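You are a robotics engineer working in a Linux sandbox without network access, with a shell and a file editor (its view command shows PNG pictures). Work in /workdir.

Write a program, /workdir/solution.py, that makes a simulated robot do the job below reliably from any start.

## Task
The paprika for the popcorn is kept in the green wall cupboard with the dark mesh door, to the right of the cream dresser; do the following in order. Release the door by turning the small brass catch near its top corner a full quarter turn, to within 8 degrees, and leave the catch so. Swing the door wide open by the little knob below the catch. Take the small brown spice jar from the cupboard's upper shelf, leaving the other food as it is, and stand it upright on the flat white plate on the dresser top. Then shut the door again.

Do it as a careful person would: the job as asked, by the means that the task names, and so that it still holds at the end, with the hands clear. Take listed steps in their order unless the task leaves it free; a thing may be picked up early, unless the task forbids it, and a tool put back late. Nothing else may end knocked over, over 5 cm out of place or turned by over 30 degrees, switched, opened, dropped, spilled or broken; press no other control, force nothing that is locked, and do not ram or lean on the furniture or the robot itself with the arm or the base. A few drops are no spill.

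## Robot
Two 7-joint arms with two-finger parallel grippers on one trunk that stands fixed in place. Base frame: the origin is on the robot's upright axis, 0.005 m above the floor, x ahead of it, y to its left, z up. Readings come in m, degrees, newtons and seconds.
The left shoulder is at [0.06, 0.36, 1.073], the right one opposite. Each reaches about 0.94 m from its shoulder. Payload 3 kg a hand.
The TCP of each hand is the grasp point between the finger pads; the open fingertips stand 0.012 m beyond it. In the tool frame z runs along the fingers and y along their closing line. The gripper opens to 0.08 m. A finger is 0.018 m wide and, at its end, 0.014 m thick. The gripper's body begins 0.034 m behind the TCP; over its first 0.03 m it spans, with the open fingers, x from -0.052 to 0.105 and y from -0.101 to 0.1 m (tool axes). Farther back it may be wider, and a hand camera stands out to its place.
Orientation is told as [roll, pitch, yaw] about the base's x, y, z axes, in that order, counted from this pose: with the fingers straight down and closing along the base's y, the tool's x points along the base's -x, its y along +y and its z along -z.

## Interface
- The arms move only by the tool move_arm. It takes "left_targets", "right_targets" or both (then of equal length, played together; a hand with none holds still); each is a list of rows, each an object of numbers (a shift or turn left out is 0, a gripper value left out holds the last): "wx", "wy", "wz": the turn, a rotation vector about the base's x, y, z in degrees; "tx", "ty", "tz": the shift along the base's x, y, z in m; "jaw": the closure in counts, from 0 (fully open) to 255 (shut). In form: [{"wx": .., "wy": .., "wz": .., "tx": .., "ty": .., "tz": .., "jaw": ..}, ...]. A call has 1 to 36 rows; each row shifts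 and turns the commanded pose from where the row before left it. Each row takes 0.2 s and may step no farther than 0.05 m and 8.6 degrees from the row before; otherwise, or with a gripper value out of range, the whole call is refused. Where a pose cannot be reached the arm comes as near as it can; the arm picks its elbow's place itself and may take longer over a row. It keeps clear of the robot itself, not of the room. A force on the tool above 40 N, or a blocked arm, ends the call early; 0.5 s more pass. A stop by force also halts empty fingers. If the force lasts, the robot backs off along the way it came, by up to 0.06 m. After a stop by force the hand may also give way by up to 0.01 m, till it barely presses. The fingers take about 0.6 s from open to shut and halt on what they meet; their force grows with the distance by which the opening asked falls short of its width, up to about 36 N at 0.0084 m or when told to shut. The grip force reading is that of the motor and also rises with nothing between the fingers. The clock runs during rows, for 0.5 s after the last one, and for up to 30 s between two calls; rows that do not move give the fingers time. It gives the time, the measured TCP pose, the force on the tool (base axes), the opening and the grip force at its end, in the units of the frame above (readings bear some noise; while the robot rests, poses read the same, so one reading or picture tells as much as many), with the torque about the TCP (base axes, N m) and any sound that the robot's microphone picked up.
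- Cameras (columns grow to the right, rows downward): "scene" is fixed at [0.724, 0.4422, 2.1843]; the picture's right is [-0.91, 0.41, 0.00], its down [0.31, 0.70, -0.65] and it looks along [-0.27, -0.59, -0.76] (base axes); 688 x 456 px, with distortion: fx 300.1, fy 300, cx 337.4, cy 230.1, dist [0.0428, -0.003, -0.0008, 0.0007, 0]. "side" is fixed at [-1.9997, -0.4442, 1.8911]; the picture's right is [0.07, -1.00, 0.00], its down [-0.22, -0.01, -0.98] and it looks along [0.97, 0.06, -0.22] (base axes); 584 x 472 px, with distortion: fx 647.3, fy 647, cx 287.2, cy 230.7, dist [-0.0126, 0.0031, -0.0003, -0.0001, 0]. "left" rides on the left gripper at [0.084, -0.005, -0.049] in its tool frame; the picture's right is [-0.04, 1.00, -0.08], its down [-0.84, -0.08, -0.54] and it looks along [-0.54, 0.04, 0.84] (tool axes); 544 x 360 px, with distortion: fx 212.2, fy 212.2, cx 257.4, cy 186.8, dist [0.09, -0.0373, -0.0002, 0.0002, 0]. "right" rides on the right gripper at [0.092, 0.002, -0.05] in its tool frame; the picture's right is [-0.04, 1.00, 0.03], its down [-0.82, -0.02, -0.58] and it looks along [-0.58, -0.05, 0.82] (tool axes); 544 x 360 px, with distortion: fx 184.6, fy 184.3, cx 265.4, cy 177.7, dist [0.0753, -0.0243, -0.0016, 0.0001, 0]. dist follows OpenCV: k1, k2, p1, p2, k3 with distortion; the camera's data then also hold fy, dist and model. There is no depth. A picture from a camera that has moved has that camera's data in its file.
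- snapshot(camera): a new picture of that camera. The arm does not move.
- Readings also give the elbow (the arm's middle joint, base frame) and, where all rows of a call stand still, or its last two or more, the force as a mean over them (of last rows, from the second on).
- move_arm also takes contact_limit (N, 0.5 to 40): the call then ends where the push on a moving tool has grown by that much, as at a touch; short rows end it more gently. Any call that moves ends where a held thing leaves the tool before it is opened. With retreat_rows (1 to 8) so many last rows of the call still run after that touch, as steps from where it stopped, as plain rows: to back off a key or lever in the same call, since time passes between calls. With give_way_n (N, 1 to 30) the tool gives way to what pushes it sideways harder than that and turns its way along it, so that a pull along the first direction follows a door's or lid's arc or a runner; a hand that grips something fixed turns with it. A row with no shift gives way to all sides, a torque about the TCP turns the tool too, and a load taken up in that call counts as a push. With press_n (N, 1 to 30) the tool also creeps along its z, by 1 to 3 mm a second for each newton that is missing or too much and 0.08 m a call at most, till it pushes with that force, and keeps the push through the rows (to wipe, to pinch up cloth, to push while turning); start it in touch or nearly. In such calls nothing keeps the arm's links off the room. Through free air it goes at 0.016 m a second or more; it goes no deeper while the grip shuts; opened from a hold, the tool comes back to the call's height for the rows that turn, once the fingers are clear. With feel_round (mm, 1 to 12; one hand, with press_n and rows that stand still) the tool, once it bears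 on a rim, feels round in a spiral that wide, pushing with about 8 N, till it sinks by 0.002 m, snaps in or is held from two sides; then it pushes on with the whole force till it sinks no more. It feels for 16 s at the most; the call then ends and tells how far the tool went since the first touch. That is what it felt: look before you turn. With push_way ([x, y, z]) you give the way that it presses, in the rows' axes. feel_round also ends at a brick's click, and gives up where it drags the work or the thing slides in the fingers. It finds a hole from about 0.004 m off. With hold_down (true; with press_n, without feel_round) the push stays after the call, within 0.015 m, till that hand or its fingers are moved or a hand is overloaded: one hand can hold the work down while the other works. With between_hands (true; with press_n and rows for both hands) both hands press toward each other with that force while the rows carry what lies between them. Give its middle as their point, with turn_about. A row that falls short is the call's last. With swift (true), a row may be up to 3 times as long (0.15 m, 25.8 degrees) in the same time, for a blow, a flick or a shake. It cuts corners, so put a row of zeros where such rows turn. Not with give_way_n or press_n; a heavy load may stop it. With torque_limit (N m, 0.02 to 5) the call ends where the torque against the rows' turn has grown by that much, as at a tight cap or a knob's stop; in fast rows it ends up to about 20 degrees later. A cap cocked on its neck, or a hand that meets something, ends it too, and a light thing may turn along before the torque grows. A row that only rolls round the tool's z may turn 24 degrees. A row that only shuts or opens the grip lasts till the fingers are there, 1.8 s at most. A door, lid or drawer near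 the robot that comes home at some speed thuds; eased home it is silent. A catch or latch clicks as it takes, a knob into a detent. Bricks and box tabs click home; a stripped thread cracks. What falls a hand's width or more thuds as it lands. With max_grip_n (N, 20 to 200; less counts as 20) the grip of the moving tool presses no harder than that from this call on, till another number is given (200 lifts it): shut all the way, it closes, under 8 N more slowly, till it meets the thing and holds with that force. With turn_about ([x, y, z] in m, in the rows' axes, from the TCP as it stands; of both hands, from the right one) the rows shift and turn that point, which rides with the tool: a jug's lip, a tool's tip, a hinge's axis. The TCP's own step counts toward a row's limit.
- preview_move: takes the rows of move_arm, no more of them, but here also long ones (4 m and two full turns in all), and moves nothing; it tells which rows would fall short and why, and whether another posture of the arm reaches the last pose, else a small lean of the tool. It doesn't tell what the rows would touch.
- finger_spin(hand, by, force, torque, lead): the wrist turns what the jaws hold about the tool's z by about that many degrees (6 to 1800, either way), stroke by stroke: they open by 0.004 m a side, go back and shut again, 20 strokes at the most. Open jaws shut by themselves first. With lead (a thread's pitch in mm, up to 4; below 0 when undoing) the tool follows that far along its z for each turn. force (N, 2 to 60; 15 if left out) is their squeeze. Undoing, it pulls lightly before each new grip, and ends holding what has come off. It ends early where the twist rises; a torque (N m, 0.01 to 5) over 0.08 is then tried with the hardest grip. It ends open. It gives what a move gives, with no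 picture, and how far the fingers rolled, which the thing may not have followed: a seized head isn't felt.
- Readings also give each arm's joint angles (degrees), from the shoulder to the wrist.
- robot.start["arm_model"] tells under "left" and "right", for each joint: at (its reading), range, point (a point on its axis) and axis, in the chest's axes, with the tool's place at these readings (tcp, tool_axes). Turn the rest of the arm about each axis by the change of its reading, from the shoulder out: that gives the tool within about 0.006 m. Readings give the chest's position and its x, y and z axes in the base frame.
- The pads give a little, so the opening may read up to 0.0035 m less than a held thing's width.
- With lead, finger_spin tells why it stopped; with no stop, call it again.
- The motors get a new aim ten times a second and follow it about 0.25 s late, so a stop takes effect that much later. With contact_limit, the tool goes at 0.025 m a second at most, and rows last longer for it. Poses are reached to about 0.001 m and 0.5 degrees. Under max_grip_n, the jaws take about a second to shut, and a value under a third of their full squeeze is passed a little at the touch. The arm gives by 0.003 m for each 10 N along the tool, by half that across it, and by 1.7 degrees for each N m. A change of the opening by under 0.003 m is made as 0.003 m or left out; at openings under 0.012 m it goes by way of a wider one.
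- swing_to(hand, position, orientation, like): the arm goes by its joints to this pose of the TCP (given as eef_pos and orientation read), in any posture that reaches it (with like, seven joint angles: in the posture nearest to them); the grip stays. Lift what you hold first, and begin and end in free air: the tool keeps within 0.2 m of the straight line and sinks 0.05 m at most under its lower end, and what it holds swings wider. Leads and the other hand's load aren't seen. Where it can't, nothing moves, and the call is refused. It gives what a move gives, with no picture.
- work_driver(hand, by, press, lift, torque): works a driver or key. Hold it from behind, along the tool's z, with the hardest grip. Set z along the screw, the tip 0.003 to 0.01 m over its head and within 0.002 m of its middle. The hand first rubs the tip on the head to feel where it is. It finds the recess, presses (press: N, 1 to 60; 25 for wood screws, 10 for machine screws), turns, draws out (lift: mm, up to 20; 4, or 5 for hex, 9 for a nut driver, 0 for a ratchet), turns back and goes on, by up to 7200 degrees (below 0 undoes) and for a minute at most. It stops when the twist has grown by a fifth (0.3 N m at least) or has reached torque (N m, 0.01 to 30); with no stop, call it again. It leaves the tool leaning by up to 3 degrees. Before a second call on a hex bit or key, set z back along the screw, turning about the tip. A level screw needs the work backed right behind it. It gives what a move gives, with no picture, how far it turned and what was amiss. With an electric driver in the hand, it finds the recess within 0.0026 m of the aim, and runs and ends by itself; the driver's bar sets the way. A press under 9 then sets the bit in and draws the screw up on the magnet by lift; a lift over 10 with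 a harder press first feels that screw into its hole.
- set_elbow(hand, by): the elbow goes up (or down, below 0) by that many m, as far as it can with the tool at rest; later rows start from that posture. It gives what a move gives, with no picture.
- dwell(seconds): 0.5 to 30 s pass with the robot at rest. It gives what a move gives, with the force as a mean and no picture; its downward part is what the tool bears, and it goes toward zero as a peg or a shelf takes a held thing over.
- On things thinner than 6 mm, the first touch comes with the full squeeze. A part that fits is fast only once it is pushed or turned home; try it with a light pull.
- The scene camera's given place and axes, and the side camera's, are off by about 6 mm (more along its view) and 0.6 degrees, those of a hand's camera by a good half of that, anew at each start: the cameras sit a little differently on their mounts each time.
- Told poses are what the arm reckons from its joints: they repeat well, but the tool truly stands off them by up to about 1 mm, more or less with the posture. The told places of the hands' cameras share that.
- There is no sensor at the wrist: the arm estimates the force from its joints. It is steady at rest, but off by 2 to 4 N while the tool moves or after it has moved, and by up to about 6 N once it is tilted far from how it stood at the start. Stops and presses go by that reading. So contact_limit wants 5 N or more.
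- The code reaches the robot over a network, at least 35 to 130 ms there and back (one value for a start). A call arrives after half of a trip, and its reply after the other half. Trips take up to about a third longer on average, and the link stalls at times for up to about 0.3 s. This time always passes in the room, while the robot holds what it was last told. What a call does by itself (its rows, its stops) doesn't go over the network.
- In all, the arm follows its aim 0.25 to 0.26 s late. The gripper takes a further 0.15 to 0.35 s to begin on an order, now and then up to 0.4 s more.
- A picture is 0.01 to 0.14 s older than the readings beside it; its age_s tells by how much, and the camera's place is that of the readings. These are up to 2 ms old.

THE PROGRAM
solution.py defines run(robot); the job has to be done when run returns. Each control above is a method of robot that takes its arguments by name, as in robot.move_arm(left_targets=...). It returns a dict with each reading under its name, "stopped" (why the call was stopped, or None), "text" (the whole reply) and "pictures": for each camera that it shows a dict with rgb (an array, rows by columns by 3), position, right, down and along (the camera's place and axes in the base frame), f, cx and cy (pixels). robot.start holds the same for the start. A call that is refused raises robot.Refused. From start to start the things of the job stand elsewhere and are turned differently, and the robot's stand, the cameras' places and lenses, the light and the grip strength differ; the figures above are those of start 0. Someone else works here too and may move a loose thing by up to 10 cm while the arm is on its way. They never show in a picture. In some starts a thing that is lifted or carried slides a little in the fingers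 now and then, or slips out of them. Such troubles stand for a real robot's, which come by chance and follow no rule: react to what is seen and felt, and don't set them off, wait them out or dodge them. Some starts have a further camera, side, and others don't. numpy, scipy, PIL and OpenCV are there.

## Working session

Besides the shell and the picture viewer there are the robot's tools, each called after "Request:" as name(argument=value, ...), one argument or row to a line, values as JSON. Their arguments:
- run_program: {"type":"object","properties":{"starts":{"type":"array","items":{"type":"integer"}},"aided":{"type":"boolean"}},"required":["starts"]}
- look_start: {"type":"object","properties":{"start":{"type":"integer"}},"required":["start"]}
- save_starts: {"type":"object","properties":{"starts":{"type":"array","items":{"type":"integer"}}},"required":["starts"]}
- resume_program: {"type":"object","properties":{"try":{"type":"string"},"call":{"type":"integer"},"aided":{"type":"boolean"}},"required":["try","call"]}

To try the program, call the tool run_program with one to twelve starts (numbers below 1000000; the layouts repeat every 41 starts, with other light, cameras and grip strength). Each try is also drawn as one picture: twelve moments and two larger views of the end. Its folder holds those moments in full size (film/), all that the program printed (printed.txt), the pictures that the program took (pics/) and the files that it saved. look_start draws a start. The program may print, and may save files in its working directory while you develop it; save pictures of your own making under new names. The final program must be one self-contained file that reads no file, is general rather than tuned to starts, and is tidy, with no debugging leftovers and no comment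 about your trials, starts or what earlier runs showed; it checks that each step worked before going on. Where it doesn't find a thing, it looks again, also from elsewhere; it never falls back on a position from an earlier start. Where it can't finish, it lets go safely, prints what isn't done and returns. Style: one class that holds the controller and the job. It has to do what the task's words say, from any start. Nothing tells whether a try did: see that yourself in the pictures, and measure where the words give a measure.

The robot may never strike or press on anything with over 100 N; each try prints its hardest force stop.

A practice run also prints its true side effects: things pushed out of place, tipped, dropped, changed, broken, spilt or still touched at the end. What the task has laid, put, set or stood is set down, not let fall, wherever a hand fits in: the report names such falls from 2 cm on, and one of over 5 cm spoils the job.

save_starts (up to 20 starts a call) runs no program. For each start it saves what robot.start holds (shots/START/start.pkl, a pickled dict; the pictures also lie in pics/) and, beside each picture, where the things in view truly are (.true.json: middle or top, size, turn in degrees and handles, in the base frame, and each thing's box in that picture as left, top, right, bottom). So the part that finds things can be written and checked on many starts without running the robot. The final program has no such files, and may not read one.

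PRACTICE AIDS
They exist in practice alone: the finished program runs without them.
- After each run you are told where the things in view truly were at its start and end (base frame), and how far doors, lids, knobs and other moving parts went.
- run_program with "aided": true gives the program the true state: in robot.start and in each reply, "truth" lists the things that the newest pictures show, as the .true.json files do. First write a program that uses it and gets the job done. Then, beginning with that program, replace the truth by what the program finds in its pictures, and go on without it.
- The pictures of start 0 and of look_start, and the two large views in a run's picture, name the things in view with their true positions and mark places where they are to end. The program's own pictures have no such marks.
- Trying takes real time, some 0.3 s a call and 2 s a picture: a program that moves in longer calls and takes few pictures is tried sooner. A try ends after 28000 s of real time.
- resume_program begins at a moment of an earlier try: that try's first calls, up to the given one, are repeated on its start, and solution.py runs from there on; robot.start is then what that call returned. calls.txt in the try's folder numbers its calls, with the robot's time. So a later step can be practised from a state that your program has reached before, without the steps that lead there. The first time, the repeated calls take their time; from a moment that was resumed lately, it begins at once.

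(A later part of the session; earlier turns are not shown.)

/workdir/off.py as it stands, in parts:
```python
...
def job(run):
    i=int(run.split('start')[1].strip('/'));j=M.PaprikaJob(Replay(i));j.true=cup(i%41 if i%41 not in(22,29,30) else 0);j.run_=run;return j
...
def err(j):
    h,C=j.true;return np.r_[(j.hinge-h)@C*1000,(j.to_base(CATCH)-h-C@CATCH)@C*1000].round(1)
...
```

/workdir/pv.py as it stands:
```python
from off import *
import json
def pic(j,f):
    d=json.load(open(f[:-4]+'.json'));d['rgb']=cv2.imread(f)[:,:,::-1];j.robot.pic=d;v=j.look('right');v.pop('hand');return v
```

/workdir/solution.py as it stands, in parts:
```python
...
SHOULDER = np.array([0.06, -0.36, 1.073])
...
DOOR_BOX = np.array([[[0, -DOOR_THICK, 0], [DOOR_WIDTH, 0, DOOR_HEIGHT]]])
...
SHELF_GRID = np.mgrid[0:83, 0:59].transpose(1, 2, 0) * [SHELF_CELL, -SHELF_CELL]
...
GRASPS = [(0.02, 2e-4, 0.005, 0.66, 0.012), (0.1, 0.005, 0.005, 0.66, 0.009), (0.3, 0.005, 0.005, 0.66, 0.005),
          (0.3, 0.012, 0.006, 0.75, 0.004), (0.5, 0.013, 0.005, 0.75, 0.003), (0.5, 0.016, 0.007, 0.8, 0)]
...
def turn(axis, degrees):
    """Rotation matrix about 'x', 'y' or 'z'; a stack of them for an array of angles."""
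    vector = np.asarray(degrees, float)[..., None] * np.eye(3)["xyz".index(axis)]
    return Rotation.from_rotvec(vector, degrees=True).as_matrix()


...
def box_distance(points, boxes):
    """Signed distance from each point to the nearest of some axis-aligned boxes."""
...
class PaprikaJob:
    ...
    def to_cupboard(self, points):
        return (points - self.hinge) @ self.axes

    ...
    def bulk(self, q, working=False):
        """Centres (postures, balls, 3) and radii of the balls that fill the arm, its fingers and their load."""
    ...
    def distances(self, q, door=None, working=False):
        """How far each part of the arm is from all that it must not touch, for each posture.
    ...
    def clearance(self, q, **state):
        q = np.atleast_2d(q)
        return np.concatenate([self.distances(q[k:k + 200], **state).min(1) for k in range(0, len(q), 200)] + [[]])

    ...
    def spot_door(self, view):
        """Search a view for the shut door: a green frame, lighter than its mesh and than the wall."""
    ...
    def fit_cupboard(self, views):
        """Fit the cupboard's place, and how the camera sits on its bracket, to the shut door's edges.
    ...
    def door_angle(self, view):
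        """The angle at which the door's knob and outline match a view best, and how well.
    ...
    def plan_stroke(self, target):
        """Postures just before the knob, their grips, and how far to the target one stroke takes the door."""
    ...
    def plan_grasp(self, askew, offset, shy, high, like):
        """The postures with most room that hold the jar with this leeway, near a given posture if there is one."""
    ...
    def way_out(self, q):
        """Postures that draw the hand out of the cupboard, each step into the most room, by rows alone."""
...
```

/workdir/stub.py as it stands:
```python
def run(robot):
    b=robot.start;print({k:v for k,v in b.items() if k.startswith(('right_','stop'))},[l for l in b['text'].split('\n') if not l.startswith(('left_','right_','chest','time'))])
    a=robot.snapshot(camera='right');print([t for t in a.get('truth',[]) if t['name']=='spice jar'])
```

Request:
run_program(
  starts=[73,74,75,76,77,78,79,80],
)

```text
start 73: the program ran to its end; ended at 445 s after 185 calls; force stops 0; side effects: none; picture: runs/068_start73/film.png
truly, at the start (base frame, m): meat safe catch middle [0.617, -0.821, 1.493], turned to -0.0 degrees (shut 0.0, open 90.0); meat safe door middle [0.42, -0.835, 1.412], turned to 0.0 degrees (shut 0.0, open 105.0); spice jar middle [0.36, -1.017, 1.463], turned 3.0 degrees; enamel plate middle [0.67, 0.056, 0.863], turned -2.0 degrees; grater crank middle [0.703, 0.435, 0.94], turned to 0.0 degrees (shut 0.0, open 360.0); cheese wheel middle [0.327, -1.022, 1.247], turned -163.0 degrees; lard pot middle [0.959, 0.472, 1.43], turned -92.0 degrees; lard pot lid middle [0.959, 0.472, 1.446], turned -92.0 degrees
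truly, at the end (base frame, m): meat safe catch middle [0.632, -0.821, 1.508], turned to 90.0 degrees (shut 0.0, open 90.0); meat safe door middle [0.42, -0.835, 1.412], turned to -0.0 degrees (shut 0.0, open 105.0); spice jar middle [0.67, 0.066, 0.899], turned 84.0 degrees; enamel plate middle [0.67, 0.056, 0.863], turned -2.0 degrees; dry salami middle [0.508, -0.906, 1.442], turned 172.0 degrees; grater crank middle [0.703, 0.435, 0.94], turned to 0.0 degrees (shut 0.0, open 360.0); dry salami middle [0.505, -1.009, 1.442], turned 178.0 degrees; ham sandwich middle [0.531, -0.955, 1.226]; lard pot middle [0.959, 0.472, 1.43], turned -92.0 degrees; lard pot lid middle [0.959, 0.472, 1.446], turned -92.0 degrees; napkin ring drawer middle [0.924, -0.569, 1.309], slid to 0.0 (shut 0.0, open 0.122); tea ball drawer middle [0.92, -0.681, 1.309], slid to 0.0 (shut 0.0, open 0.122)
truly, parts that move: meat safe catch turns from 0 (shut) to 90 (open) degrees: -0 at the start, -0 to 90 on the way, 90 at the end; meat safe door turns from 0 (shut) to 105 (open) degrees: 0 at the start, 0 to 105 on the way, -0 at the end; grater crank turns from 0 (shut) to 360 (open) degrees: 0 at the start, 0 to 0 on the way, 0 at the end; dial scale pan slides from 0 (shut) to 30 (open) mm: 0 at the start, 0 to 0 on the way, 0 at the end; tea ball drawer slides from 0 (shut) to 122 (open) mm: 0 at the start, 0 to 0 on the way, 0 at the end; napkin ring drawer slides from 0 (shut) to 122 (open) mm: 0 at the start, 0 to 0 on the way, 0 at the end; calendar weekday dial turns from 0 (shut) to 270 (open) degrees: 64.1 at the start, 64.1 to 64.1 on the way, 64.1 at the end; calendar month dial turns from 0 (shut) to 308 (open) degrees: 27.2 at the start, 27.2 to 27.2 on the way, 27.2 at the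 end

start 74: the program ran to its end; ended at 305 s after 145 calls; force stops 0; side effects: none; picture: runs/068_start74/film.png
truly, at the start (base frame, m): meat safe catch middle [0.525, -0.835, 1.49], turned to -0.0 degrees (shut 0.0, open 90.0); meat safe door middle [0.328, -0.834, 1.41], turned to 0.0 degrees (shut 0.0, open 105.0); spice jar middle [0.427, -0.883, 1.456], turned 43.0 degrees; enamel plate middle [0.646, 0.035, 0.86], turned -6.0 degrees; cheese wheel middle [0.26, -1.021, 1.245], turned 169.0 degrees; grater crank middle [0.71, 0.41, 0.938], turned to 0.0 degrees (shut 0.0, open 360.0); lard pot middle [0.967, 0.426, 1.428], turned -96.0 degrees; ham sandwich middle [0.428, -0.962, 1.223]; lard pot lid middle [0.967, 0.426, 1.443], turned -96.0 degrees; dry salami middle [0.43, -0.952, 1.439], turned 167.0 degrees
truly, at the end (base frame, m): meat safe catch middle [0.54, -0.837, 1.506], turned to 90.0 degrees (shut 0.0, open 90.0); meat safe door middle [0.328, -0.834, 1.41], turned to 0.0 degrees (shut 0.0, open 105.0); spice jar middle [0.637, 0.04, 0.892], turned 108.0 degrees; enamel plate middle [0.646, 0.035, 0.86], turned -6.0 degrees; dry salami middle [0.43, -0.952, 1.439], turned 167.0 degrees; grater crank middle [0.71, 0.41, 0.938], turned to 0.0 degrees (shut 0.0, open 360.0); ham sandwich middle [0.428, -0.962, 1.223]; lard pot middle [0.967, 0.426, 1.428], turned -96.0 degrees; dry salami middle [0.397, -1.021, 1.439], turned 173.0 degrees; lard pot lid middle [0.967, 0.426, 1.443], turned -96.0 degrees; napkin ring drawer middle [0.851, -0.608, 1.306], slid to 0.0 (shut 0.0, open 0.122); tea ball drawer middle [0.838, -0.72, 1.306], slid to 0.0 (shut 0.0, open 0.122)
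truly, parts that move: meat safe catch turns from 0 (shut) to 90 (open) degrees: -0 at the start, -0 to 90 on the way, 90 at the end; meat safe door turns from 0 (shut) to 105 (open) degrees: 0 at the start, 0 to 100.7 on the way, 0 at the end; grater crank turns from 0 (shut) to 360 (open) degrees: 0 at the start, 0 to 0 on the way, 0 at the end; dial scale pan slides from 0 (shut) to 30 (open) mm: 0 at the start, 0 to 0 on the way, 0 at the end; egg cup drawer slides from 0 (shut) to 122 (open) mm: 0 at the start, 0 to 0 on the way, 0 at the end; napkin ring drawer slides from 0 (shut) to 122 (open) mm: 0 at the start, 0 to 0 on the way, 0 at the end; tea ball drawer slides from 0 (shut) to 122 (open) mm: 0 at the start, 0 to 0 on the way, 0 at the end; calendar weekday dial turns from 0 (shut) to 270 (open) degrees: 32.7 at the start, 32.7 to 32.7 on the way, 32.7 at the end

start 75: the program ran to its end; ended at 385 s after 165 calls; force stops 0; side effects: none; picture: runs/068_start75/film.png
truly, at the start (base frame, m): meat safe catch middle [0.732, -0.73, 1.5], turned to -0.0 degrees (shut 0.0, open 90.0); meat safe door middle [0.539, -0.769, 1.42], turned to 0.0 degrees (shut 0.0, open 105.0); enamel plate middle [0.672, 0.146, 0.87], turned 5.0 degrees; cheese wheel middle [0.454, -0.897, 1.254], turned -162.0 degrees; grater crank middle [0.657, 0.527, 0.948], turned to 0.0 degrees (shut 0.0, open 360.0); sandwich press lid middle [0.014, -0.803, 0.943], turned to -0.0 degrees (shut 0.0, open 100.0); left shutter middle [0.073, -0.965, 1.65], turned to 166.0 degrees (shut 0.0, open 170.0); lard pot middle [0.906, 0.595, 1.438], turned -85.0 degrees; dry salami middle [0.591, -0.838, 1.45], turned -144.0 degrees; lard pot lid middle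 [0.906, 0.595, 1.453], turned -85.0 degrees; sandwich press plug middle [-0.038, -1.104, 1.14], turned -175.0 degrees; sunflower oil bottle middle [0.937, 0.473, 1.557], turned -85.0 degrees; mould drawer middle [0.951, 0.121, 1.316], slid to 0.0 (shut 0.0, open 0.122)
truly, at the end (base frame, m): meat safe catch middle [0.747, -0.729, 1.516], turned to 90.0 degrees (shut 0.0, open 90.0); meat safe door middle [0.539, -0.769, 1.42], turned to -0.0 degrees (shut 0.0, open 105.0); spice jar middle [0.661, 0.147, 0.901], turned -176.0 degrees; enamel plate middle [0.672, 0.146, 0.87], turned 5.0 degrees; dry salami middle [0.591, -0.838, 1.45], turned -144.0 degrees; dry salami middle [0.654, -0.887, 1.45], turned -154.0 degrees; grater crank middle [0.657, 0.527, 0.948], turned to 0.0 degrees (shut 0.0, open 360.0); ham sandwich middle [0.664, -0.874, 1.233]; napkin ring drawer middle [1.004, -0.441, 1.316], slid to 0.0 (shut 0.0, open 0.122); tea ball drawer middle [1.015, -0.553, 1.316], slid to 0.0 (shut 0.0, open 0.122); lard pot middle [0.906, 0.595, 1.438], turned -85.0 degrees; lard pot lid middle [0.906, 0.595, 1.453], turned -85.0 degrees; sunflower oil bottle middle [0.937, 0.473, 1.557], turned -85.0 degrees; mould drawer middle [0.951, 0.121, 1.316], slid to 0.0 (shut 0.0, open 0.122); cheese wheel middle [0.454, -0.897, 1.254], turned -162.0 degrees
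truly, parts that move: meat safe catch turns from 0 (shut) to 90 (open) degrees: -0 at the start, -0 to 90 on the way, 90 at the end; meat safe door turns from 0 (shut) to 105 (open) degrees: 0 at the start, 0 to 105 on the way, -0 at the end; grater crank turns from 0 (shut) to 360 (open) degrees: 0 at the start, 0 to 0 on the way, 0 at the end; sandwich press lid turns from 0 (shut) to 100 (open) degrees: -0 at the start, -0 to -0 on the way, -0 at the end; left shutter turns from 0 (shut) to 170 (open) degrees: 166 at the start, 166 to 166 on the way, 166 at the end; mould drawer slides from 0 (shut) to 122 (open) mm: 0 at the start, 0 to 0 on the way, 0 at the end; tea ball drawer slides from 0 (shut) to 122 (open) mm: 0 at the start, 0 to 0 on the way, 0 at the end; napkin ring drawer slides from 0 (shut) to 122 (open) mm: 0 at the start, 0 to 0 on the way, 0 at the end

start 76: the program ran to its end; ended at 443 s after 177 calls; force stops 0; side effects: none; picture: runs/068_start76/film.png
truly, at the start (base frame, m): meat safe catch middle [0.598, -0.795, 1.491], turned to -0.0 degrees (shut 0.0, open 90.0); meat safe door middle [0.402, -0.804, 1.411], turned to 0.0 degrees (shut 0.0, open 105.0); spice jar middle [0.256, -0.866, 1.461], turned 68.0 degrees; enamel plate middle [0.636, 0.028, 0.861], turned -84.0 degrees; cheese wheel middle [0.304, -0.987, 1.242], turned -153.0 degrees; grater crank middle [0.716, 0.458, 0.939], turned to 0.0 degrees (shut 0.0, open 360.0); dry salami middle [0.497, -0.865, 1.44], turned 157.0 degrees; lard pot middle [0.973, 0.488, 1.429], turned -93.0 degrees; lard pot lid middle [0.973, 0.488, 1.444], turned -93.0 degrees
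truly, at the end (base frame, m): meat safe catch middle [0.614, -0.796, 1.507], turned to 90.0 degrees (shut 0.0, open 90.0); meat safe door middle [0.402, -0.804, 1.411], turned to -0.0 degrees (shut 0.0, open 105.0); spice jar middle [0.643, 0.026, 0.897], turned 165.0 degrees; enamel plate middle [0.636, 0.028, 0.861], turned -84.0 degrees; dry salami middle [0.497, -0.865, 1.44], turned 157.0 degrees; dry salami middle [0.489, -0.954, 1.44], turned 171.0 degrees; grater crank middle [0.716, 0.458, 0.939], turned to 0.0 degrees (shut 0.0, open 360.0); ham sandwich middle [0.509, -0.927, 1.224]; tea ball drawer middle [0.905, -0.663, 1.307], slid to 0.0 (shut 0.0, open 0.122); napkin ring drawer middle [0.912, -0.551, 1.307], slid to 0.0 (shut 0.0, open 0.122); lard pot middle [0.973, 0.488, 1.429], turned -93.0 degrees; lard pot lid middle [0.973, 0.488, 1.444], turned -93.0 degrees
truly, parts that move: meat safe catch turns from 0 (shut) to 90 (open) degrees: -0 at the start, -0 to 90 on the way, 90 at the end; meat safe door turns from 0 (shut) to 105 (open) degrees: 0 at the start, 0 to 101.3 on the way, -0 at the end; grater crank turns from 0 (shut) to 360 (open) degrees: 0 at the start, 0 to 0 on the way, 0 at the end; dial scale pan slides from 0 (shut) to 30 (open) mm: 0 at the start, 0 to 0 on the way, 0 at the end; tea ball drawer slides from 0 (shut) to 122 (open) mm: 0 at the start, 0 to 0 on the way, 0 at the end; napkin ring drawer slides from 0 (shut) to 122 (open) mm: 0 at the start, 0 to 0 on the way, 0 at the end; calendar weekday dial turns from 0 (shut) to 270 (open) degrees: 114.1 at the start, 114.1 to 114.1 on the way, 114.1 at the end; calendar month dial turns from 0 (shut) to 308 (open) degrees: 145.8 at the start, 145.8 to 145.8 on the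 way, 145.8 at the end
At 245 s: the right upper arm leant on something, up to 5 N
At 246 s: the right upper arm leant on something, up to 8 N
At 248 s: the right upper arm leant on something, up to 7 N

start 77: the program ran to its end; ended at 397 s after 158 calls; force stops 0; side effects: none; picture: runs/068_start77/film.png
truly, at the start (base frame, m): meat safe catch middle [0.659, -0.767, 1.499], turned to -0.0 degrees (shut 0.0, open 90.0); meat safe door middle [0.462, -0.782, 1.419], turned to 0.0 degrees (shut 0.0, open 105.0); spice jar middle [0.325, -0.903, 1.467], turned -22.0 degrees; enamel plate middle [0.682, 0.054, 0.869], turned 175.0 degrees; dial scale pan middle [0.786, -0.463, 1.057], slid to 0.0 (shut 0.0, open 0.03); enamel mug middle [0.903, -0.303, 1.439], turned 171.0 degrees; cake candle drawer middle [0.971, -0.288, 1.315], slid to 0.0 (shut 0.0, open 0.122); grater crank middle [0.74, 0.489, 0.947], turned to 0.0 degrees (shut 0.0, open 360.0); dial scale middle [0.787, -0.463, 0.939], turned -92.0 degrees; toothpick drawer middle [0.975, -0.175, 1.315], slid to 0.0 (shut 0.0, open 0.122)
truly, at the end (base frame, m): meat safe catch middle [0.674, -0.768, 1.514], turned to 90.0 degrees (shut 0.0, open 90.0); meat safe door middle [0.462, -0.782, 1.419], turned to -0.0 degrees (shut 0.0, open 105.0); spice jar middle [0.677, 0.054, 0.903], turned 75.0 degrees; enamel plate middle [0.68, 0.055, 0.869], turned 175.0 degrees; dry salami middle [0.569, -0.869, 1.448], turned -176.0 degrees; dry salami middle [0.547, -0.963, 1.448], turned 178.0 degrees; ham sandwich middle [0.573, -0.902, 1.232]; grater crank middle [0.74, 0.489, 0.947], turned to 0.0 degrees (shut 0.0, open 360.0); napkin ring drawer middle [0.964,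 -0.514, 1.315], slid to 0.0 (shut 0.0, open 0.122); tea ball drawer middle [0.961, -0.627, 1.315], slid to 0.0 (shut 0.0, open 0.122); enamel mug middle [0.903, -0.303, 1.439], turned 171.0 degrees
truly, parts that move: meat safe catch turns from 0 (shut) to 90 (open) degrees: -0 at the start, -0 to 90 on the way, 90 at the end; meat safe door turns from 0 (shut) to 105 (open) degrees: 0 at the start, 0 to 105 on the way, -0 at the end; dial scale pan slides from 0 (shut) to 30 (open) mm: 0 at the start, 0 to 0 on the way, 0 at the end; cake candle drawer slides from 0 (shut) to 122 (open) mm: 0 at the start, 0 to 0 on the way, 0 at the end; grater crank turns from 0 (shut) to 360 (open) degrees: 0 at the start, 0 to 0 on the way, 0 at the end; toothpick drawer slides from 0 (shut) to 122 (open) mm: 0 at the start, 0 to 0 on the way, 0 at the end; tea ball drawer slides from 0 (shut) to 122 (open) mm: 0 at the start, 0 to 0 on the way, 0 at the end; napkin ring drawer slides from 0 (shut) to 122 (open) mm: 0 at the start, 0 to 0 on the way, 0 at the end

start 78: the program ran to its end; ended at 296 s after 145 calls; force stops 0; side effects: none; picture: runs/068_start78/film.png
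truly, at the start (base frame, m): meat safe catch middle [0.695, -0.714, 1.492], turned to -0.0 degrees (shut 0.0, open 90.0); meat safe door middle [0.501, -0.748, 1.411], turned to 0.0 degrees (shut 0.0, open 105.0); spice jar middle [0.52, -0.783, 1.461], turned -57.0 degrees; enamel plate middle [0.657, 0.164, 0.862], turned 4.0 degrees; cheese wheel middle [0.437, -0.875, 1.246], turned -123.0 degrees; grater crank middle [0.651, 0.544, 0.939], turned to 0.0 degrees (shut 0.0, open 360.0); mould drawer middle [0.935, 0.132, 1.308], slid to 0.0 (shut 0.0, open 0.122); lard pot middle [0.902, 0.607, 1.429], turned -86.0 degrees; sandwich press lid middle [-0.024, -0.769, 0.935], turned to -0.0 degrees (shut 0.0, open 100.0); lard pot lid middle [0.902, 0.607, 1.445], turned -86.0 degrees; sunflower oil bottle middle [0.93, 0.484, 1.548], turned -86.0 degrees; enamel mug middle [0.905, 0.101, 1.432], turned -136.0 degrees; left shutter middle [0.017, -0.906, 1.642], turned to 158.6 degrees (shut 0.0, open 170.0)
truly, at the end (base frame, m): meat safe catch middle [0.71, -0.713, 1.507], turned to 90.0 degrees (shut 0.0, open 90.0); meat safe door middle [0.501, -0.748, 1.411], turned to 0.0 degrees (shut 0.0, open 105.0); spice jar middle [0.657, 0.159, 0.897], turned 0.0 degrees; enamel plate middle [0.657, 0.164, 0.862], turned 4.0 degrees; dry salami middle [0.579, -0.839, 1.44], turned -168.0 degrees; dry salami middle [0.589, -0.914, 1.44], turned -170.0 degrees; ham sandwich middle [0.624, -0.856, 1.225]; grater crank middle [0.651, 0.544, 0.939], turned to 0.0 degrees (shut 0.0, open 360.0); mould drawer middle [0.935, 0.132, 1.308], slid to 0.0 (shut 0.0, open 0.122); lard pot middle [0.902, 0.607, 1.429], turned -86.0 degrees; napkin ring drawer middle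 [0.974, -0.431, 1.308], slid to 0.0 (shut 0.0, open 0.122); tea ball drawer middle [0.982, -0.544, 1.308], slid to 0.0 (shut 0.0, open 0.122); lard pot lid middle [0.902, 0.607, 1.445], turned -86.0 degrees; sunflower oil bottle middle [0.93, 0.484, 1.548], turned -86.0 degrees; enamel mug middle [0.905, 0.101, 1.432], turned -136.0 degrees; cheese wheel middle [0.437, -0.875, 1.246], turned -123.0 degrees
truly, parts that move: meat safe catch turns from 0 (shut) to 90 (open) degrees: -0 at the start, -0 to 90 on the way, 90 at the end; meat safe door turns from 0 (shut) to 105 (open) degrees: 0 at the start, 0 to 105 on the way, 0 at the end; grater crank turns from 0 (shut) to 360 (open) degrees: 0 at the start, 0 to 0 on the way, 0 at the end; mould drawer slides from 0 (shut) to 122 (open) mm: 0 at the start, 0 to 0 on the way, 0 at the end; sandwich press lid turns from 0 (shut) to 100 (open) degrees: -0 at the start, -0 to -0 on the way, -0 at the end; left shutter turns from 0 (shut) to 170 (open) degrees: 158.6 at the start, 158.6 to 158.6 on the way, 158.6 at the end; tea ball drawer slides from 0 (shut) to 122 (open) mm: 0 at the start, 0 to 0 on the way, 0 at the end; napkin ring drawer slides from 0 (shut) to 122 (open) mm: 0 at the start, 0 to 0 on the way, 0 at the end

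start 79: the program ran to its end; ended at 411 s after 166 calls; force stops 0; side effects: none; picture: runs/068_start79/film.png
truly, at the start (base frame, m): meat safe catch middle [0.619, -0.783, 1.5], turned to -0.0 degrees (shut 0.0, open 90.0); meat safe door middle [0.424, -0.808, 1.42], turned to 0.0 degrees (shut 0.0, open 105.0); spice jar middle [0.285, -0.924, 1.468], turned 154.0 degrees; enamel plate middle [0.624, 0.095, 0.87], turned 1.0 degrees; lard pot middle [0.891, 0.526, 1.438], turned -89.0 degrees; grater crank middle [0.637, 0.475, 0.948], turned to 0.0 degrees (shut 0.0, open 360.0); lard pot lid middle [0.891, 0.526, 1.453], turned -89.0 degrees; cheese wheel middle [0.4, -0.977, 1.253], turned 138.0 degrees; sunflower oil bottle middle [0.913, 0.401, 1.557], turned -89.0 degrees
truly, at the end (base frame, m): meat safe catch middle [0.635, -0.783, 1.515], turned to 90.0 degrees (shut 0.0, open 90.0); meat safe door middle [0.424, -0.808, 1.42], turned to -0.0 degrees (shut 0.0, open 105.0); spice jar middle [0.623, 0.096, 0.904], turned -105.0 degrees; enamel plate middle [0.624, 0.095, 0.87], turned 1.0 degrees; dry salami middle [0.544, -0.886, 1.448], turned -160.0 degrees; lard pot middle [0.891, 0.526, 1.438], turned -89.0 degrees; grater crank middle [0.637, 0.475, 0.948], turned to 0.0 degrees (shut 0.0, open 360.0); lard pot lid middle [0.891, 0.526, 1.453], turned -89.0 degrees; dry salami middle [0.518, -0.984, 1.448], turned -179.0 degrees; sunflower oil bottle middle [0.913, 0.401, 1.557], turned -89.0 degrees; ham sandwich middle [0.541, -0.922, 1.233]; napkin ring drawer middle [0.912, -0.515, 1.316], slid to 0.0 (shut 0.0, open 0.122); tea ball drawer middle [0.915, -0.628, 1.316], slid to 0.0 (shut 0.0, open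 0.122)
truly, parts that move: meat safe catch turns from 0 (shut) to 90 (open) degrees: -0 at the start, -0 to 90 on the way, 90 at the end; meat safe door turns from 0 (shut) to 105 (open) degrees: 0 at the start, 0 to 105 on the way, -0 at the end; grater crank turns from 0 (shut) to 360 (open) degrees: 0 at the start, 0 to 0 on the way, 0 at the end; dial scale pan slides from 0 (shut) to 30 (open) mm: 0 at the start, 0 to 0 on the way, 0 at the end; egg cup drawer slides from 0 (shut) to 122 (open) mm: 0 at the start, 0 to 0 on the way, 0 at the end; tea ball drawer slides from 0 (shut) to 122 (open) mm: 0 at the start, 0 to 0 on the way, 0 at the end; napkin ring drawer slides from 0 (shut) to 122 (open) mm: 0 at the start, 0 to 0 on the way, 0 at the end; calendar weekday dial turns from 0 (shut) to 270 (open) degrees: 126.2 at the start, 126.2 to 126.2 on the way, 126.2 at the end

start 80: the program ran to its end; ended at 493 s after 202 calls; force stops 0; side effects: none; picture: runs/068_start80/film.png
truly, at the start (base frame, m): meat safe catch middle [0.655, -0.781, 1.494], turned to -0.0 degrees (shut 0.0, open 90.0); meat safe door middle [0.459, -0.798, 1.414], turned to 0.0 degrees (shut 0.0, open 105.0); spice jar middle [0.306, -0.937, 1.462], turned 46.0 degrees; enamel plate middle [0.698, 0.096, 0.864], turned -1.0 degrees; cheese wheel middle [0.351, -0.905, 1.248], turned 137.0 degrees; grater crank middle [0.728, 0.476, 0.942], turned to 0.0 degrees (shut 0.0, open 360.0); sandwich press lid middle [-0.067, -0.77, 0.937], turned to -0.0 degrees (shut 0.0, open 100.0)
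truly, at the end (base frame, m): meat safe catch middle [0.67, -0.782, 1.509], turned to 90.0 degrees (shut 0.0, open 90.0); meat safe door middle [0.459, -0.798, 1.414], turned to -0.0 degrees (shut 0.0, open 105.0); spice jar middle [0.687, 0.103, 0.898], turned 169.0 degrees; enamel plate middle [0.698, 0.096, 0.864], turned -1.0 degrees; dry salami middle [0.536, -0.877, 1.444], turned -162.0 degrees; grater crank middle [0.728, 0.476, 0.942], turned to 0.0 degrees (shut 0.0, open 360.0); dry salami middle [0.546, -0.978, 1.444], turned 179.0 degrees; ham sandwich middle [0.571, -0.916, 1.227]; napkin ring drawer middle [0.959, -0.526, 1.31], slid to 0.0 (shut 0.0, open 0.122); tea ball drawer middle [0.957, -0.638, 1.31], slid to 0.0 (shut 0.0, open 0.122); cheese wheel middle [0.351, -0.905, 1.248], turned 137.0 degrees
truly, parts that move: meat safe catch turns from 0 (shut) to 90 (open) degrees: -0 at the start, -0 to 90 on the way, 90 at the end; meat safe door turns from 0 (shut) to 105 (open) degrees: 0 at the start, 0 to 105 on the way, -0 at the end; grater crank turns from 0 (shut) to 360 (open) degrees: 0 at the start, 0 to 0 on the way, 0 at the end; sandwich press lid turns from 0 (shut) to 100 (open) degrees: -0 at the start, -0 to -0 on the way, -0 at the end; dial scale pan slides from 0 (shut) to 30 (open) mm: 0 at the start, 0 to 0 on the way, 0 at the end; tea ball drawer slides from 0 (shut) to 122 (open) mm: 0 at the start, 0 to 0 on the way, 0 at the end; napkin ring drawer slides from 0 (shut) to 122 (open) mm: 0 at the start, 0 to 0 on the way, 0 at the end; calendar weekday dial turns from 0 (shut) to 270 (open) degrees: 84 at the start, 84 to 84 on the way, 84 at the end
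```

```bash
cd /workdir && awk '$2>215 && $2<262' runs/068_start76/calls.txt | tr '\n' ';'; cp stub.py solution.py
```

```text
85 221.3 s move_arm;86 222.9 s set_elbow;87 226.3 s move_arm;88 226.4 s snapshot;89 229.7 s move_arm;90 232.0 s move_arm;91 234.8 s move_arm;92 234.9 s snapshot;93 237.7 s move_arm;94 237.8 s snapshot;95 239.8 s move_arm;96 240.9 s move_arm;97 243.0 s move_arm;98 244.6 s move_arm;99 246.1 s move_arm;100 248.4 s move_arm;101 249.9 s move_arm;102 254.2 s move_arm;103 256.6 s move_arm;104 258.6 s move_arm;105 258.7 s snapshot;106 258.8 s snapshot;
```

Request:
resume_program(
  try="068_start76",
  call=99,
  aided=true,
)

```text
start 76: the program ran to its end; ended at 246 s after 1 calls; force stops 0; side effects: meat safe door is still touched; spice is still touched; picture: runs/069_start76/film.png
truly, at the start (base frame, m): meat safe catch middle [0.598, -0.795, 1.491], turned to -0.0 degrees (shut 0.0, open 90.0); meat safe door middle [0.402, -0.804, 1.411], turned to 0.0 degrees (shut 0.0, open 105.0); spice jar middle [0.256, -0.866, 1.461], turned 68.0 degrees; enamel plate middle [0.636, 0.028, 0.861], turned -84.0 degrees; cheese wheel middle [0.304, -0.987, 1.242], turned -153.0 degrees; grater crank middle [0.716, 0.458, 0.939], turned to 0.0 degrees (shut 0.0, open 360.0); dry salami middle [0.497, -0.865, 1.44], turned 157.0 degrees; lard pot middle [0.973, 0.488, 1.429], turned -93.0 degrees; lard pot lid middle [0.973, 0.488, 1.444], turned -93.0 degrees
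truly, at the end (base frame, m): meat safe catch middle [0.614, -0.796, 1.507], turned to 90.0 degrees (shut 0.0, open 90.0); meat safe door middle [0.188, -0.589, 1.411], turned to 101.3 degrees (shut 0.0, open 105.0); spice jar middle [0.261, -0.954, 1.464], turned 75.0 degrees; enamel plate middle [0.636, 0.028, 0.861], turned -84.0 degrees; dry salami middle [0.489, -0.954, 1.44], turned 171.0 degrees; cheese wheel middle [0.304, -0.987, 1.242], turned -153.0 degrees; dry salami middle [0.497, -0.865, 1.44], turned 157.0 degrees; dry salami middle [0.485, -1.065, 1.44], turned 178.0 degrees; ham sandwich middle [0.509, -0.927, 1.224]; left shutter middle [-0.107, -0.882, 1.641], turned to 154.2 degrees (shut 0.0, open 170.0); grater crank middle [0.716, 0.458, 0.939], turned to 0.0 degrees (shut 0.0, open 360.0); lard pot middle [0.973, 0.488, 1.429], turned -93.0 degrees; lard pot lid middle [0.973, 0.488, 1.444], turned -93.0 degrees
truly, parts that move: meat safe catch turns from 0 (shut) to 90 (open) degrees: -0 at the start, -0 to 90 on the way, 90 at the end; meat safe door turns from 0 (shut) to 105 (open) degrees: 0 at the start, 0 to 101.3 on the way, 101.3 at the end; grater crank turns from 0 (shut) to 360 (open) degrees: 0 at the start, 0 to 0 on the way, 0 at the end; dial scale pan slides from 0 (shut) to 30 (open) mm: 0 at the start, 0 to 0 on the way, 0 at the end; left shutter turns from 0 (shut) to 170 (open) degrees: 154.2 at the start, 154.2 to 154.2 on the way, 154.2 at the end; popcorn maker switch turns from -30 (shut) to 30 (open) degrees: -30 at the start, -30 to -30 on the way, -30 at the end; string drawer slides from 0 (shut) to 346 (open) mm: 0 at the start, 0 to 0 on the way, 0 at the end
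{'stopped': None, 'right_eef_pos': [0.2605, -0.9479, 1.4895], 'right_orientation': [-81.9, 61.6, -35.2], 'right_wrist_force': [1.5, 2.2, 6.8], 'right_wrist_torque': [-0.21, 0.06, -0.35], 'right_finger_gap': 0.0491, 'right_gripper_force': 35.9, 'right_joint angles': [14.9, 44.5, -109.2, 89.2, -28.0, 47.1, -85.0], 'right_elbow': [0.2749, -0.383, 1.3171]} ["right joints allow a turn about the tool's z of: [240.0, -140.0]", 'the right upper arm leant on something, up to 8 N']
[{'name': 'spice jar', 'centre': [0.261, -0.954, 1.464], 'size': [0.045, 0.045, 0.083], 'yaw': 75.0, 'tilt': 10, 'foot_top_z': [1.418, 1.51]}]
```

```bash
cd /workdir && export OMP_NUM_THREADS=1 OPENBLAS_NUM_THREADS=1 && cp final_v4.py solution.py && cat > q46.py <<'E'
from pv import *
np.set_printoptions(precision=4,suppress=True,linewidth=200)
j=job('runs/068_start76');fs=sorted(glob.glob('runs/068_start76/pics/*_right.png'))[1:]
vs=[pic(j,f) for f in fs[:6]];p,sc=j.spot_door(vs[0]);j.hinge,j.axes=p[:3],turn('z',p[3])
print([round(j.fit_cupboard(vs[:k]),2) for k in range(1,7)],err(j),j.door_angle(pic(j,fs[6])))
Q=[[14.9,44.5,-109.2,89.2,-28,47.1,-85]]+[eval(a) for a in sys.argv[1:]]
for name in 'fit','true':
  if name=='true': j.hinge,j.axes=j.true
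  for q in np.radians(Q):
    P,r=j.bulk(q);L=j.to_cupboard(P[0])
    for d in 100.7,101.3,105:
        D=box_distance(L@turn('z',d),DOOR_BOX)-r;k=D.argmin();print(name,d,D[k].round(4),j.ball_frame[k] if k<len(j.balls) else 8,j.balls[min(k,len(j.balls)-1)],(L@turn('z',d))[k])
print(j.to_cupboard(SHOULDER))
E
python q46.py; cp stub.py solution.py
```

```text
[np.float64(0.97), np.float64(0.93), np.float64(0.94), np.float64(0.94), np.float64(0.82), np.float64(0.98)] [ 1.8 -0.2 -0.5  1.7  0.7 -0.5] (np.float64(101.3), np.float64(0.93557506054833))
fit 100.7 0.0004 1 [ 0.     -0.1667  0.      0.063 ] [ 0.4551 -0.0238  0.0004]
fit 101.3 0.0007 1 [ 0.     -0.1667  0.      0.063 ] [ 0.4549 -0.0286  0.0004]
fit 105 0.0024 1 [ 0.     -0.1333  0.      0.063 ] [ 0.4508 -0.0346 -0.0234]
true 100.7 -0.0 1 [ 0.     -0.1667  0.      0.063 ] [ 0.4547 -0.0245 -0.0001]
true 101.3 0.0004 1 [ 0.     -0.1667  0.      0.063 ] [ 0.4544 -0.0293 -0.0001]
true 105 0.0023 1 [ 0.     -0.1333  0.      0.063 ] [ 0.4502 -0.0352 -0.0239]
[-0.1713  0.4148 -0.119 ]
```

Request:
resume_program(
  try="068_start76",
  call=97,
  aided=true,
)

```text
start 76: the program ran to its end; ended at 243 s after 1 calls; force stops 0; side effects: meat safe door is still touched; picture: runs/070_start76/film.png
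truly, at the start (base frame, m): meat safe catch middle [0.598, -0.795, 1.491], turned to -0.0 degrees (shut 0.0, open 90.0); meat safe door middle [0.402, -0.804, 1.411], turned to 0.0 degrees (shut 0.0, open 105.0); spice jar middle [0.256, -0.866, 1.461], turned 68.0 degrees; enamel plate middle [0.636, 0.028, 0.861], turned -84.0 degrees; cheese wheel middle [0.304, -0.987, 1.242], turned -153.0 degrees; grater crank middle [0.716, 0.458, 0.939], turned to 0.0 degrees (shut 0.0, open 360.0); dry salami middle [0.497, -0.865, 1.44], turned 157.0 degrees; lard pot middle [0.973, 0.488, 1.429], turned -93.0 degrees; lard pot lid middle [0.973, 0.488, 1.444], turned -93.0 degrees
truly, at the end (base frame, m): meat safe catch middle [0.614, -0.796, 1.507], turned to 90.0 degrees (shut 0.0, open 90.0); meat safe door middle [0.189, -0.589, 1.411], turned to 101.1 degrees (shut 0.0, open 105.0); spice jar middle [0.25, -0.946, 1.461], turned 77.0 degrees; enamel plate middle [0.636, 0.028, 0.861], turned -84.0 degrees; dry salami middle [0.489, -0.954, 1.44], turned 171.0 degrees; cheese wheel middle [0.304, -0.987, 1.242], turned -153.0 degrees; dry salami middle [0.497, -0.865, 1.44], turned 157.0 degrees; dry salami middle [0.485, -1.065, 1.44], turned 178.0 degrees; ham sandwich middle [0.509, -0.927, 1.224]; left shutter middle [-0.107, -0.882, 1.641], turned to 154.2 degrees (shut 0.0, open 170.0); grater crank middle [0.716, 0.458, 0.939], turned to 0.0 degrees (shut 0.0, open 360.0); lard pot middle [0.973, 0.488, 1.429], turned -93.0 degrees; lard pot lid middle [0.973, 0.488, 1.444], turned -93.0 degrees
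truly, parts that move: meat safe catch turns from 0 (shut) to 90 (open) degrees: -0 at the start, -0 to 90 on the way, 90 at the end; meat safe door turns from 0 (shut) to 105 (open) degrees: 0 at the start, 0 to 101.1 on the way, 101.1 at the end; grater crank turns from 0 (shut) to 360 (open) degrees: 0 at the start, 0 to 0 on the way, 0 at the end; dial scale pan slides from 0 (shut) to 30 (open) mm: 0 at the start, 0 to 0 on the way, 0 at the end; left shutter turns from 0 (shut) to 170 (open) degrees: 154.2 at the start, 154.2 to 154.2 on the way, 154.2 at the end; popcorn maker switch turns from -30 (shut) to 30 (open) degrees: -30 at the start, -30 to -30 on the way, -30 at the end; string drawer slides from 0 (shut) to 346 (open) mm: 0 at the start, 0 to 0 on the way, 0 at the end
{'stopped': None, 'right_eef_pos': [0.2606, -0.9489, 1.482], 'right_orientation': [-82.1, 61.4, -35.2], 'right_wrist_force': [1.3, 2.4, -0.2], 'right_wrist_torque': [-0.02, -0.15, -0.21], 'right_finger_gap': 0.08, 'right_gripper_force': 0.0, 'right_joint angles': [15.4, 45.1, -109.5, 90.6, -28.0, 46.1, -84.1], 'right_elbow': [0.2782, -0.3811, 1.316]} ["right joints allow a turn about the tool's z of: [240.0, -140.0]"]
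[{'name': 'spice jar', 'centre': [0.25, -0.946, 1.461], 'size': [0.045, 0.045, 0.083], 'yaw': 77.0, 'tilt': 0, 'foot_top_z': [1.419, 1.502]}]
```

```bash
cd /workdir && export OMP_NUM_THREADS=1 OPENBLAS_NUM_THREADS=1 && cp final_v4.py solution.py && cat > q47.py <<'E'
from lay import *
j=job('start35');j.hinge,j.axes=j.true;j.food=np.ones(SHELF_GRID.shape[:2])
c=j.to_cupboard(np.array([0.25,-0.946,1.461]));print(c)
for d in 100.8,105:
    j.door=d;j.jar=np.r_[c[:2],.0225,.083]
    for *lee,en in GRASPS[2:]:
        print(d,lee,[(j.clearance(q)[0].round(4),np.degrees(q).round().tolist()) for q in j.plan_grasp(*lee,None)[:2]])
E
cat > q48.py <<'E'
from lay import *
for i in 23,33,35,26,31:
    j=job(f'start{i}');j.hinge,j.axes=j.true;j.reading=dict(j.reading,right_finger_gap=.055)
    reh=j.rehearse
    def r(move,*a):
        o=reh(move,*a);k=o[3][:,-1].argmax();D=j.distances(o[1][k],door=105)[0];n=D.argmin()
        print(i,o[3][k,[0,1,2,5,-1]],o[0][k].round(),'part',n-len(D),D[n].round(3));return o
    j.rehearse=r;print(j.plan_stroke(105)[2])
E
python q47.py > o1.txt & python q48.py; wait; cat o1.txt
```

```text
23 [0.033 0.028 0.023 0.023 0.023] [-153.   40.   32.] part -15 0.033
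23 [0.023 0.023 0.023 0.023 0.023] [-175.   41.   70.] part -20 -0.001
100.8
33 [0.032 0.032 0.024 0.024 0.024] [-171.   40.   36.] part -15 0.032
33 [0.03  0.03  0.024 0.024 0.024] [-173.   39.   52.] part -20 0.012
100.8
35 [0.031 0.031 0.023 0.023 0.023] [-179.   41.   37.] part -15 0.031
35 [0.029 0.024 0.023 0.023 0.023] [-167.   40.   29.] part -14 0.015
100.8
26 [0.036 0.036 0.036 0.036 0.033] [-180.   29.   -6.] part -20 0.036
105.0
31 [0.034 0.034 0.032 0.032 0.032] [-174.   33.   14.] part -15 0.034
105.0
[ 0.052 -0.159  0.269]
100.8 [0.3, 0.005, 0.005, 0.66] [(np.float64(0.0011), [11.0, 54.0, -111.0, 90.0, -20.0, 48.0, -132.0]), (np.float64(-0.0), [15.0, 45.0, -108.0, 90.0, -32.0, 51.0, -91.0])]
100.8 [0.3, 0.012, 0.006, 0.75] [(np.float64(0.0036), [12.0, 54.0, -113.0, 93.0, -22.0, 41.0, -96.0]), (np.float64(0.0025), [16.0, 46.0, -109.0, 92.0, -37.0, 44.0, -122.0])]
100.8 [0.5, 0.013, 0.005, 0.75] [(np.float64(0.004), [12.0, 54.0, -113.0, 93.0, -21.0, 41.0, -91.0]), (np.float64(0.0033), [12.0, 55.0, -113.0, 93.0, -17.0, 41.0, -94.0])]
100.8 [0.5, 0.016, 0.007, 0.8] [(np.float64(0.0044), [17.0, 46.0, -111.0, 93.0, -34.0, 42.0, -134.0]), (np.float64(0.0039), [-6.0, 68.0, -127.0, 78.0, 44.0, 69.0, -124.0])]
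105 [0.3, 0.005, 0.005, 0.66] [(np.float64(0.0025), [12.0, 48.0, -108.0, 88.0, -27.0, 52.0, -129.0]), (np.float64(0.0017), [13.0, 48.0, -108.0, 89.0, -27.0, 51.0, -94.0])]
105 [0.3, 0.012, 0.006, 0.75] [(np.float64(0.0054), [14.0, 49.0, -110.0, 91.0, -31.0, 45.0, -126.0]), (np.float64(0.0054), [13.0, 49.0, -110.0, 91.0, -28.0, 46.0, -93.0])]
105 [0.5, 0.013, 0.005, 0.75] [(np.float64(0.006), [14.0, 49.0, -110.0, 92.0, -30.0, 45.0, -132.0]), (np.float64(0.006), [14.0, 49.0, -110.0, 92.0, -30.0, 45.0, -132.0])]
105 [0.5, 0.016, 0.007, 0.8] [(np.float64(0.0074), [14.0, 49.0, -111.0, 92.0, -29.0, 43.0, -136.0]), (np.float64(0.0071), [14.0, 50.0, -111.0, 92.0, -27.0, 45.0, -87.0])]
```

```bash
cd /workdir && export OMP_NUM_THREADS=1 OPENBLAS_NUM_THREADS=1 && awk '$2>200 && $2<330' runs/068_start80/calls.txt | sed 's/ s move_arm//' | tr '\n' ';'; cat > q49.py <<'E'
from lay import *
j=job('start39');j.hinge,j.axes=j.true;j.food=np.ones(SHELF_GRID.shape[:2]);j.door=105
c=j.to_cupboard(np.array([0.306,-0.937,1.462]));print(c)
j.jar=np.r_[c[:2],.0215,.08]
for *lee,en in GRASPS[3:]:
    print(lee,[(j.clearance(q)[0].round(4),j.clearance(j.way_out(q)).min().round(4),np.degrees(q).round().tolist()) for q in j.plan_grasp(*lee,None)[:2]])
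E
python q49.py; cp stub.py solution.py
```

```text
73 202.4;74 205.8;75 209.2;76 212.6;77 216.0;78 219.4;79 222.8;80 226.2;81 227.5 s set_elbow;82 230.1;83 232.7;84 233.8 s set_elbow;85 237.0;86 239.9;87 240.0 s snapshot;88 243.0;89 245.1;90 247.6;91 247.7 s snapshot;92 251.1;93 253.2;94 254.8;95 255.9;96 258.2;97 258.2 s snapshot;98 260.0;99 260.1 s snapshot;100 267.1;101 268.5 s set_elbow;102 269.3;103 270.8 s set_elbow;104 273.7;105 274.7 s set_elbow;106 274.8 s snapshot;107 277.8;108 278.8 s set_elbow;109 281.4;110 281.5 s snapshot;111 284.5;112 284.6 s snapshot;113 287.0;114 288.1;115 289.0 s set_elbow;116 291.0;117 293.1;118 293.9;119 295.2;120 297.2;121 300.5;122 301.5 s set_elbow;123 304.3;124 305.2 s set_elbow;125 306.9;126 306.9 s snapshot;127 307.0 s snapshot;128 312.2;129 316.0;130 317.1 s set_elbow;131 319.8;132 320.8 s set_elbow;133 322.4;134 323.4 s set_elbow;135 323.5 s snapshot;136 323.6 s snapshot;137 324.0 s snapshot;138 325.6;139 327.0;140 327.0 s snapshot;141 327.1 s snapshot;[ 0.046 -0.152  0.268]
[0.3, 0.012, 0.006, 0.75] [(np.float64(-0.0007), np.float64(-0.0007), [10.0, 52.0, -105.0, 82.0, -27.0, 54.0, -92.0]), (np.float64(-0.0013), np.float64(-0.0013), [9.0, 53.0, -106.0, 81.0, -26.0, 55.0, -127.0])]
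[0.5, 0.013, 0.005, 0.75] [(np.float64(0.0014), np.float64(0.0014), [11.0, 49.0, -104.0, 83.0, -30.0, 54.0, -86.0]), (np.float64(0.0013), np.float64(0.0013), [10.0, 53.0, -107.0, 83.0, -24.0, 53.0, -89.0])]
[0.5, 0.016, 0.007, 0.8] [(np.float64(0.0034), np.float64(0.0034), [12.0, 50.0, -107.0, 82.0, -20.0, 53.0, -145.0]), (np.float64(0.0015), np.float64(0.0015), [10.0, 53.0, -107.0, 83.0, -26.0, 52.0, -86.0])]
```

Request:
resume_program(
  try="068_start80",
  call=118,
  aided=true,
)

```text
start 80: the program ran to its end; ended at 294 s after 1 calls; force stops 0; side effects: spice is still touched; picture: runs/071_start80/film.png
truly, at the start (base frame, m): meat safe catch middle [0.655, -0.781, 1.494], turned to -0.0 degrees (shut 0.0, open 90.0); meat safe door middle [0.459, -0.798, 1.414], turned to 0.0 degrees (shut 0.0, open 105.0); spice jar middle [0.306, -0.937, 1.462], turned 46.0 degrees; enamel plate middle [0.698, 0.096, 0.864], turned -1.0 degrees; cheese wheel middle [0.351, -0.905, 1.248], turned 137.0 degrees; grater crank middle [0.728, 0.476, 0.942], turned to 0.0 degrees (shut 0.0, open 360.0); sandwich press lid middle [-0.067, -0.77, 0.937], turned to -0.0 degrees (shut 0.0, open 100.0)
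truly, at the end (base frame, m): meat safe catch middle [0.67, -0.782, 1.509], turned to 90.0 degrees (shut 0.0, open 90.0); meat safe door middle [0.225, -0.592, 1.414], turned to 105.0 degrees (shut 0.0, open 105.0); spice jar middle [0.307, -0.894, 1.464], turned 52.0 degrees; enamel plate middle [0.698, 0.096, 0.864], turned -1.0 degrees; dry salami middle [0.536, -0.877, 1.444], turned -162.0 degrees; cheese wheel middle [0.351, -0.905, 1.248], turned 137.0 degrees; dry salami middle [0.546, -0.978, 1.444], turned 179.0 degrees; dry salami middle [0.557, -1.03, 1.444], turned 180.0 degrees; ham sandwich middle [0.571, -0.916, 1.227]; left shutter middle [-0.057, -0.877, 1.644], turned to 149.3 degrees (shut 0.0, open 170.0); grater crank middle [0.728, 0.476, 0.942], turned to 0.0 degrees (shut 0.0, open 360.0)
truly, parts that move: meat safe catch turns from 0 (shut) to 90 (open) degrees: -0 at the start, -0 to 90 on the way, 90 at the end; meat safe door turns from 0 (shut) to 105 (open) degrees: 0 at the start, 0 to 105 on the way, 105 at the end; grater crank turns from 0 (shut) to 360 (open) degrees: 0 at the start, 0 to 0 on the way, 0 at the end; sandwich press lid turns from 0 (shut) to 100 (open) degrees: -0 at the start, -0 to -0 on the way, -0 at the end; dial scale pan slides from 0 (shut) to 30 (open) mm: 0 at the start, 0 to 0 on the way, 0 at the end; mould drawer slides from 0 (shut) to 122 (open) mm: 0 at the start, 0 to 0 on the way, 0 at the end; popcorn maker switch turns from -30 (shut) to 30 (open) degrees: -30 at the start, -30 to -30 on the way, -30 at the end; left shutter turns from 0 (shut) to 170 (open) degrees: 149.3 at the start, 149.3 to 149.3 on the way, 149.3 at the end
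{'stopped': None, 'right_eef_pos': [0.3108, -0.89, 1.4731], 'right_orientation': [-31.5, 57.3, -1.1], 'right_wrist_force': [0.5, 1.3, 5.7], 'right_wrist_torque': [0.39, 0.05, 0.25], 'right_finger_gap': 0.0461, 'right_gripper_force': 20.5, 'right_joint angles': [-11.3, 69.9, -132.3, 60.1, 36.7, 94.8, -121.7], 'right_elbow': [0.3201, -0.4741, 1.2341]} ["right joints allow a turn about the tool's z of: [240.0, -110.0]"]
[{'name': 'spice jar', 'centre': [0.307, -0.894, 1.464], 'size': [0.043, 0.043, 0.081], 'yaw': 52.0, 'tilt': 5, 'foot_top_z': [1.421, 1.507]}]
```

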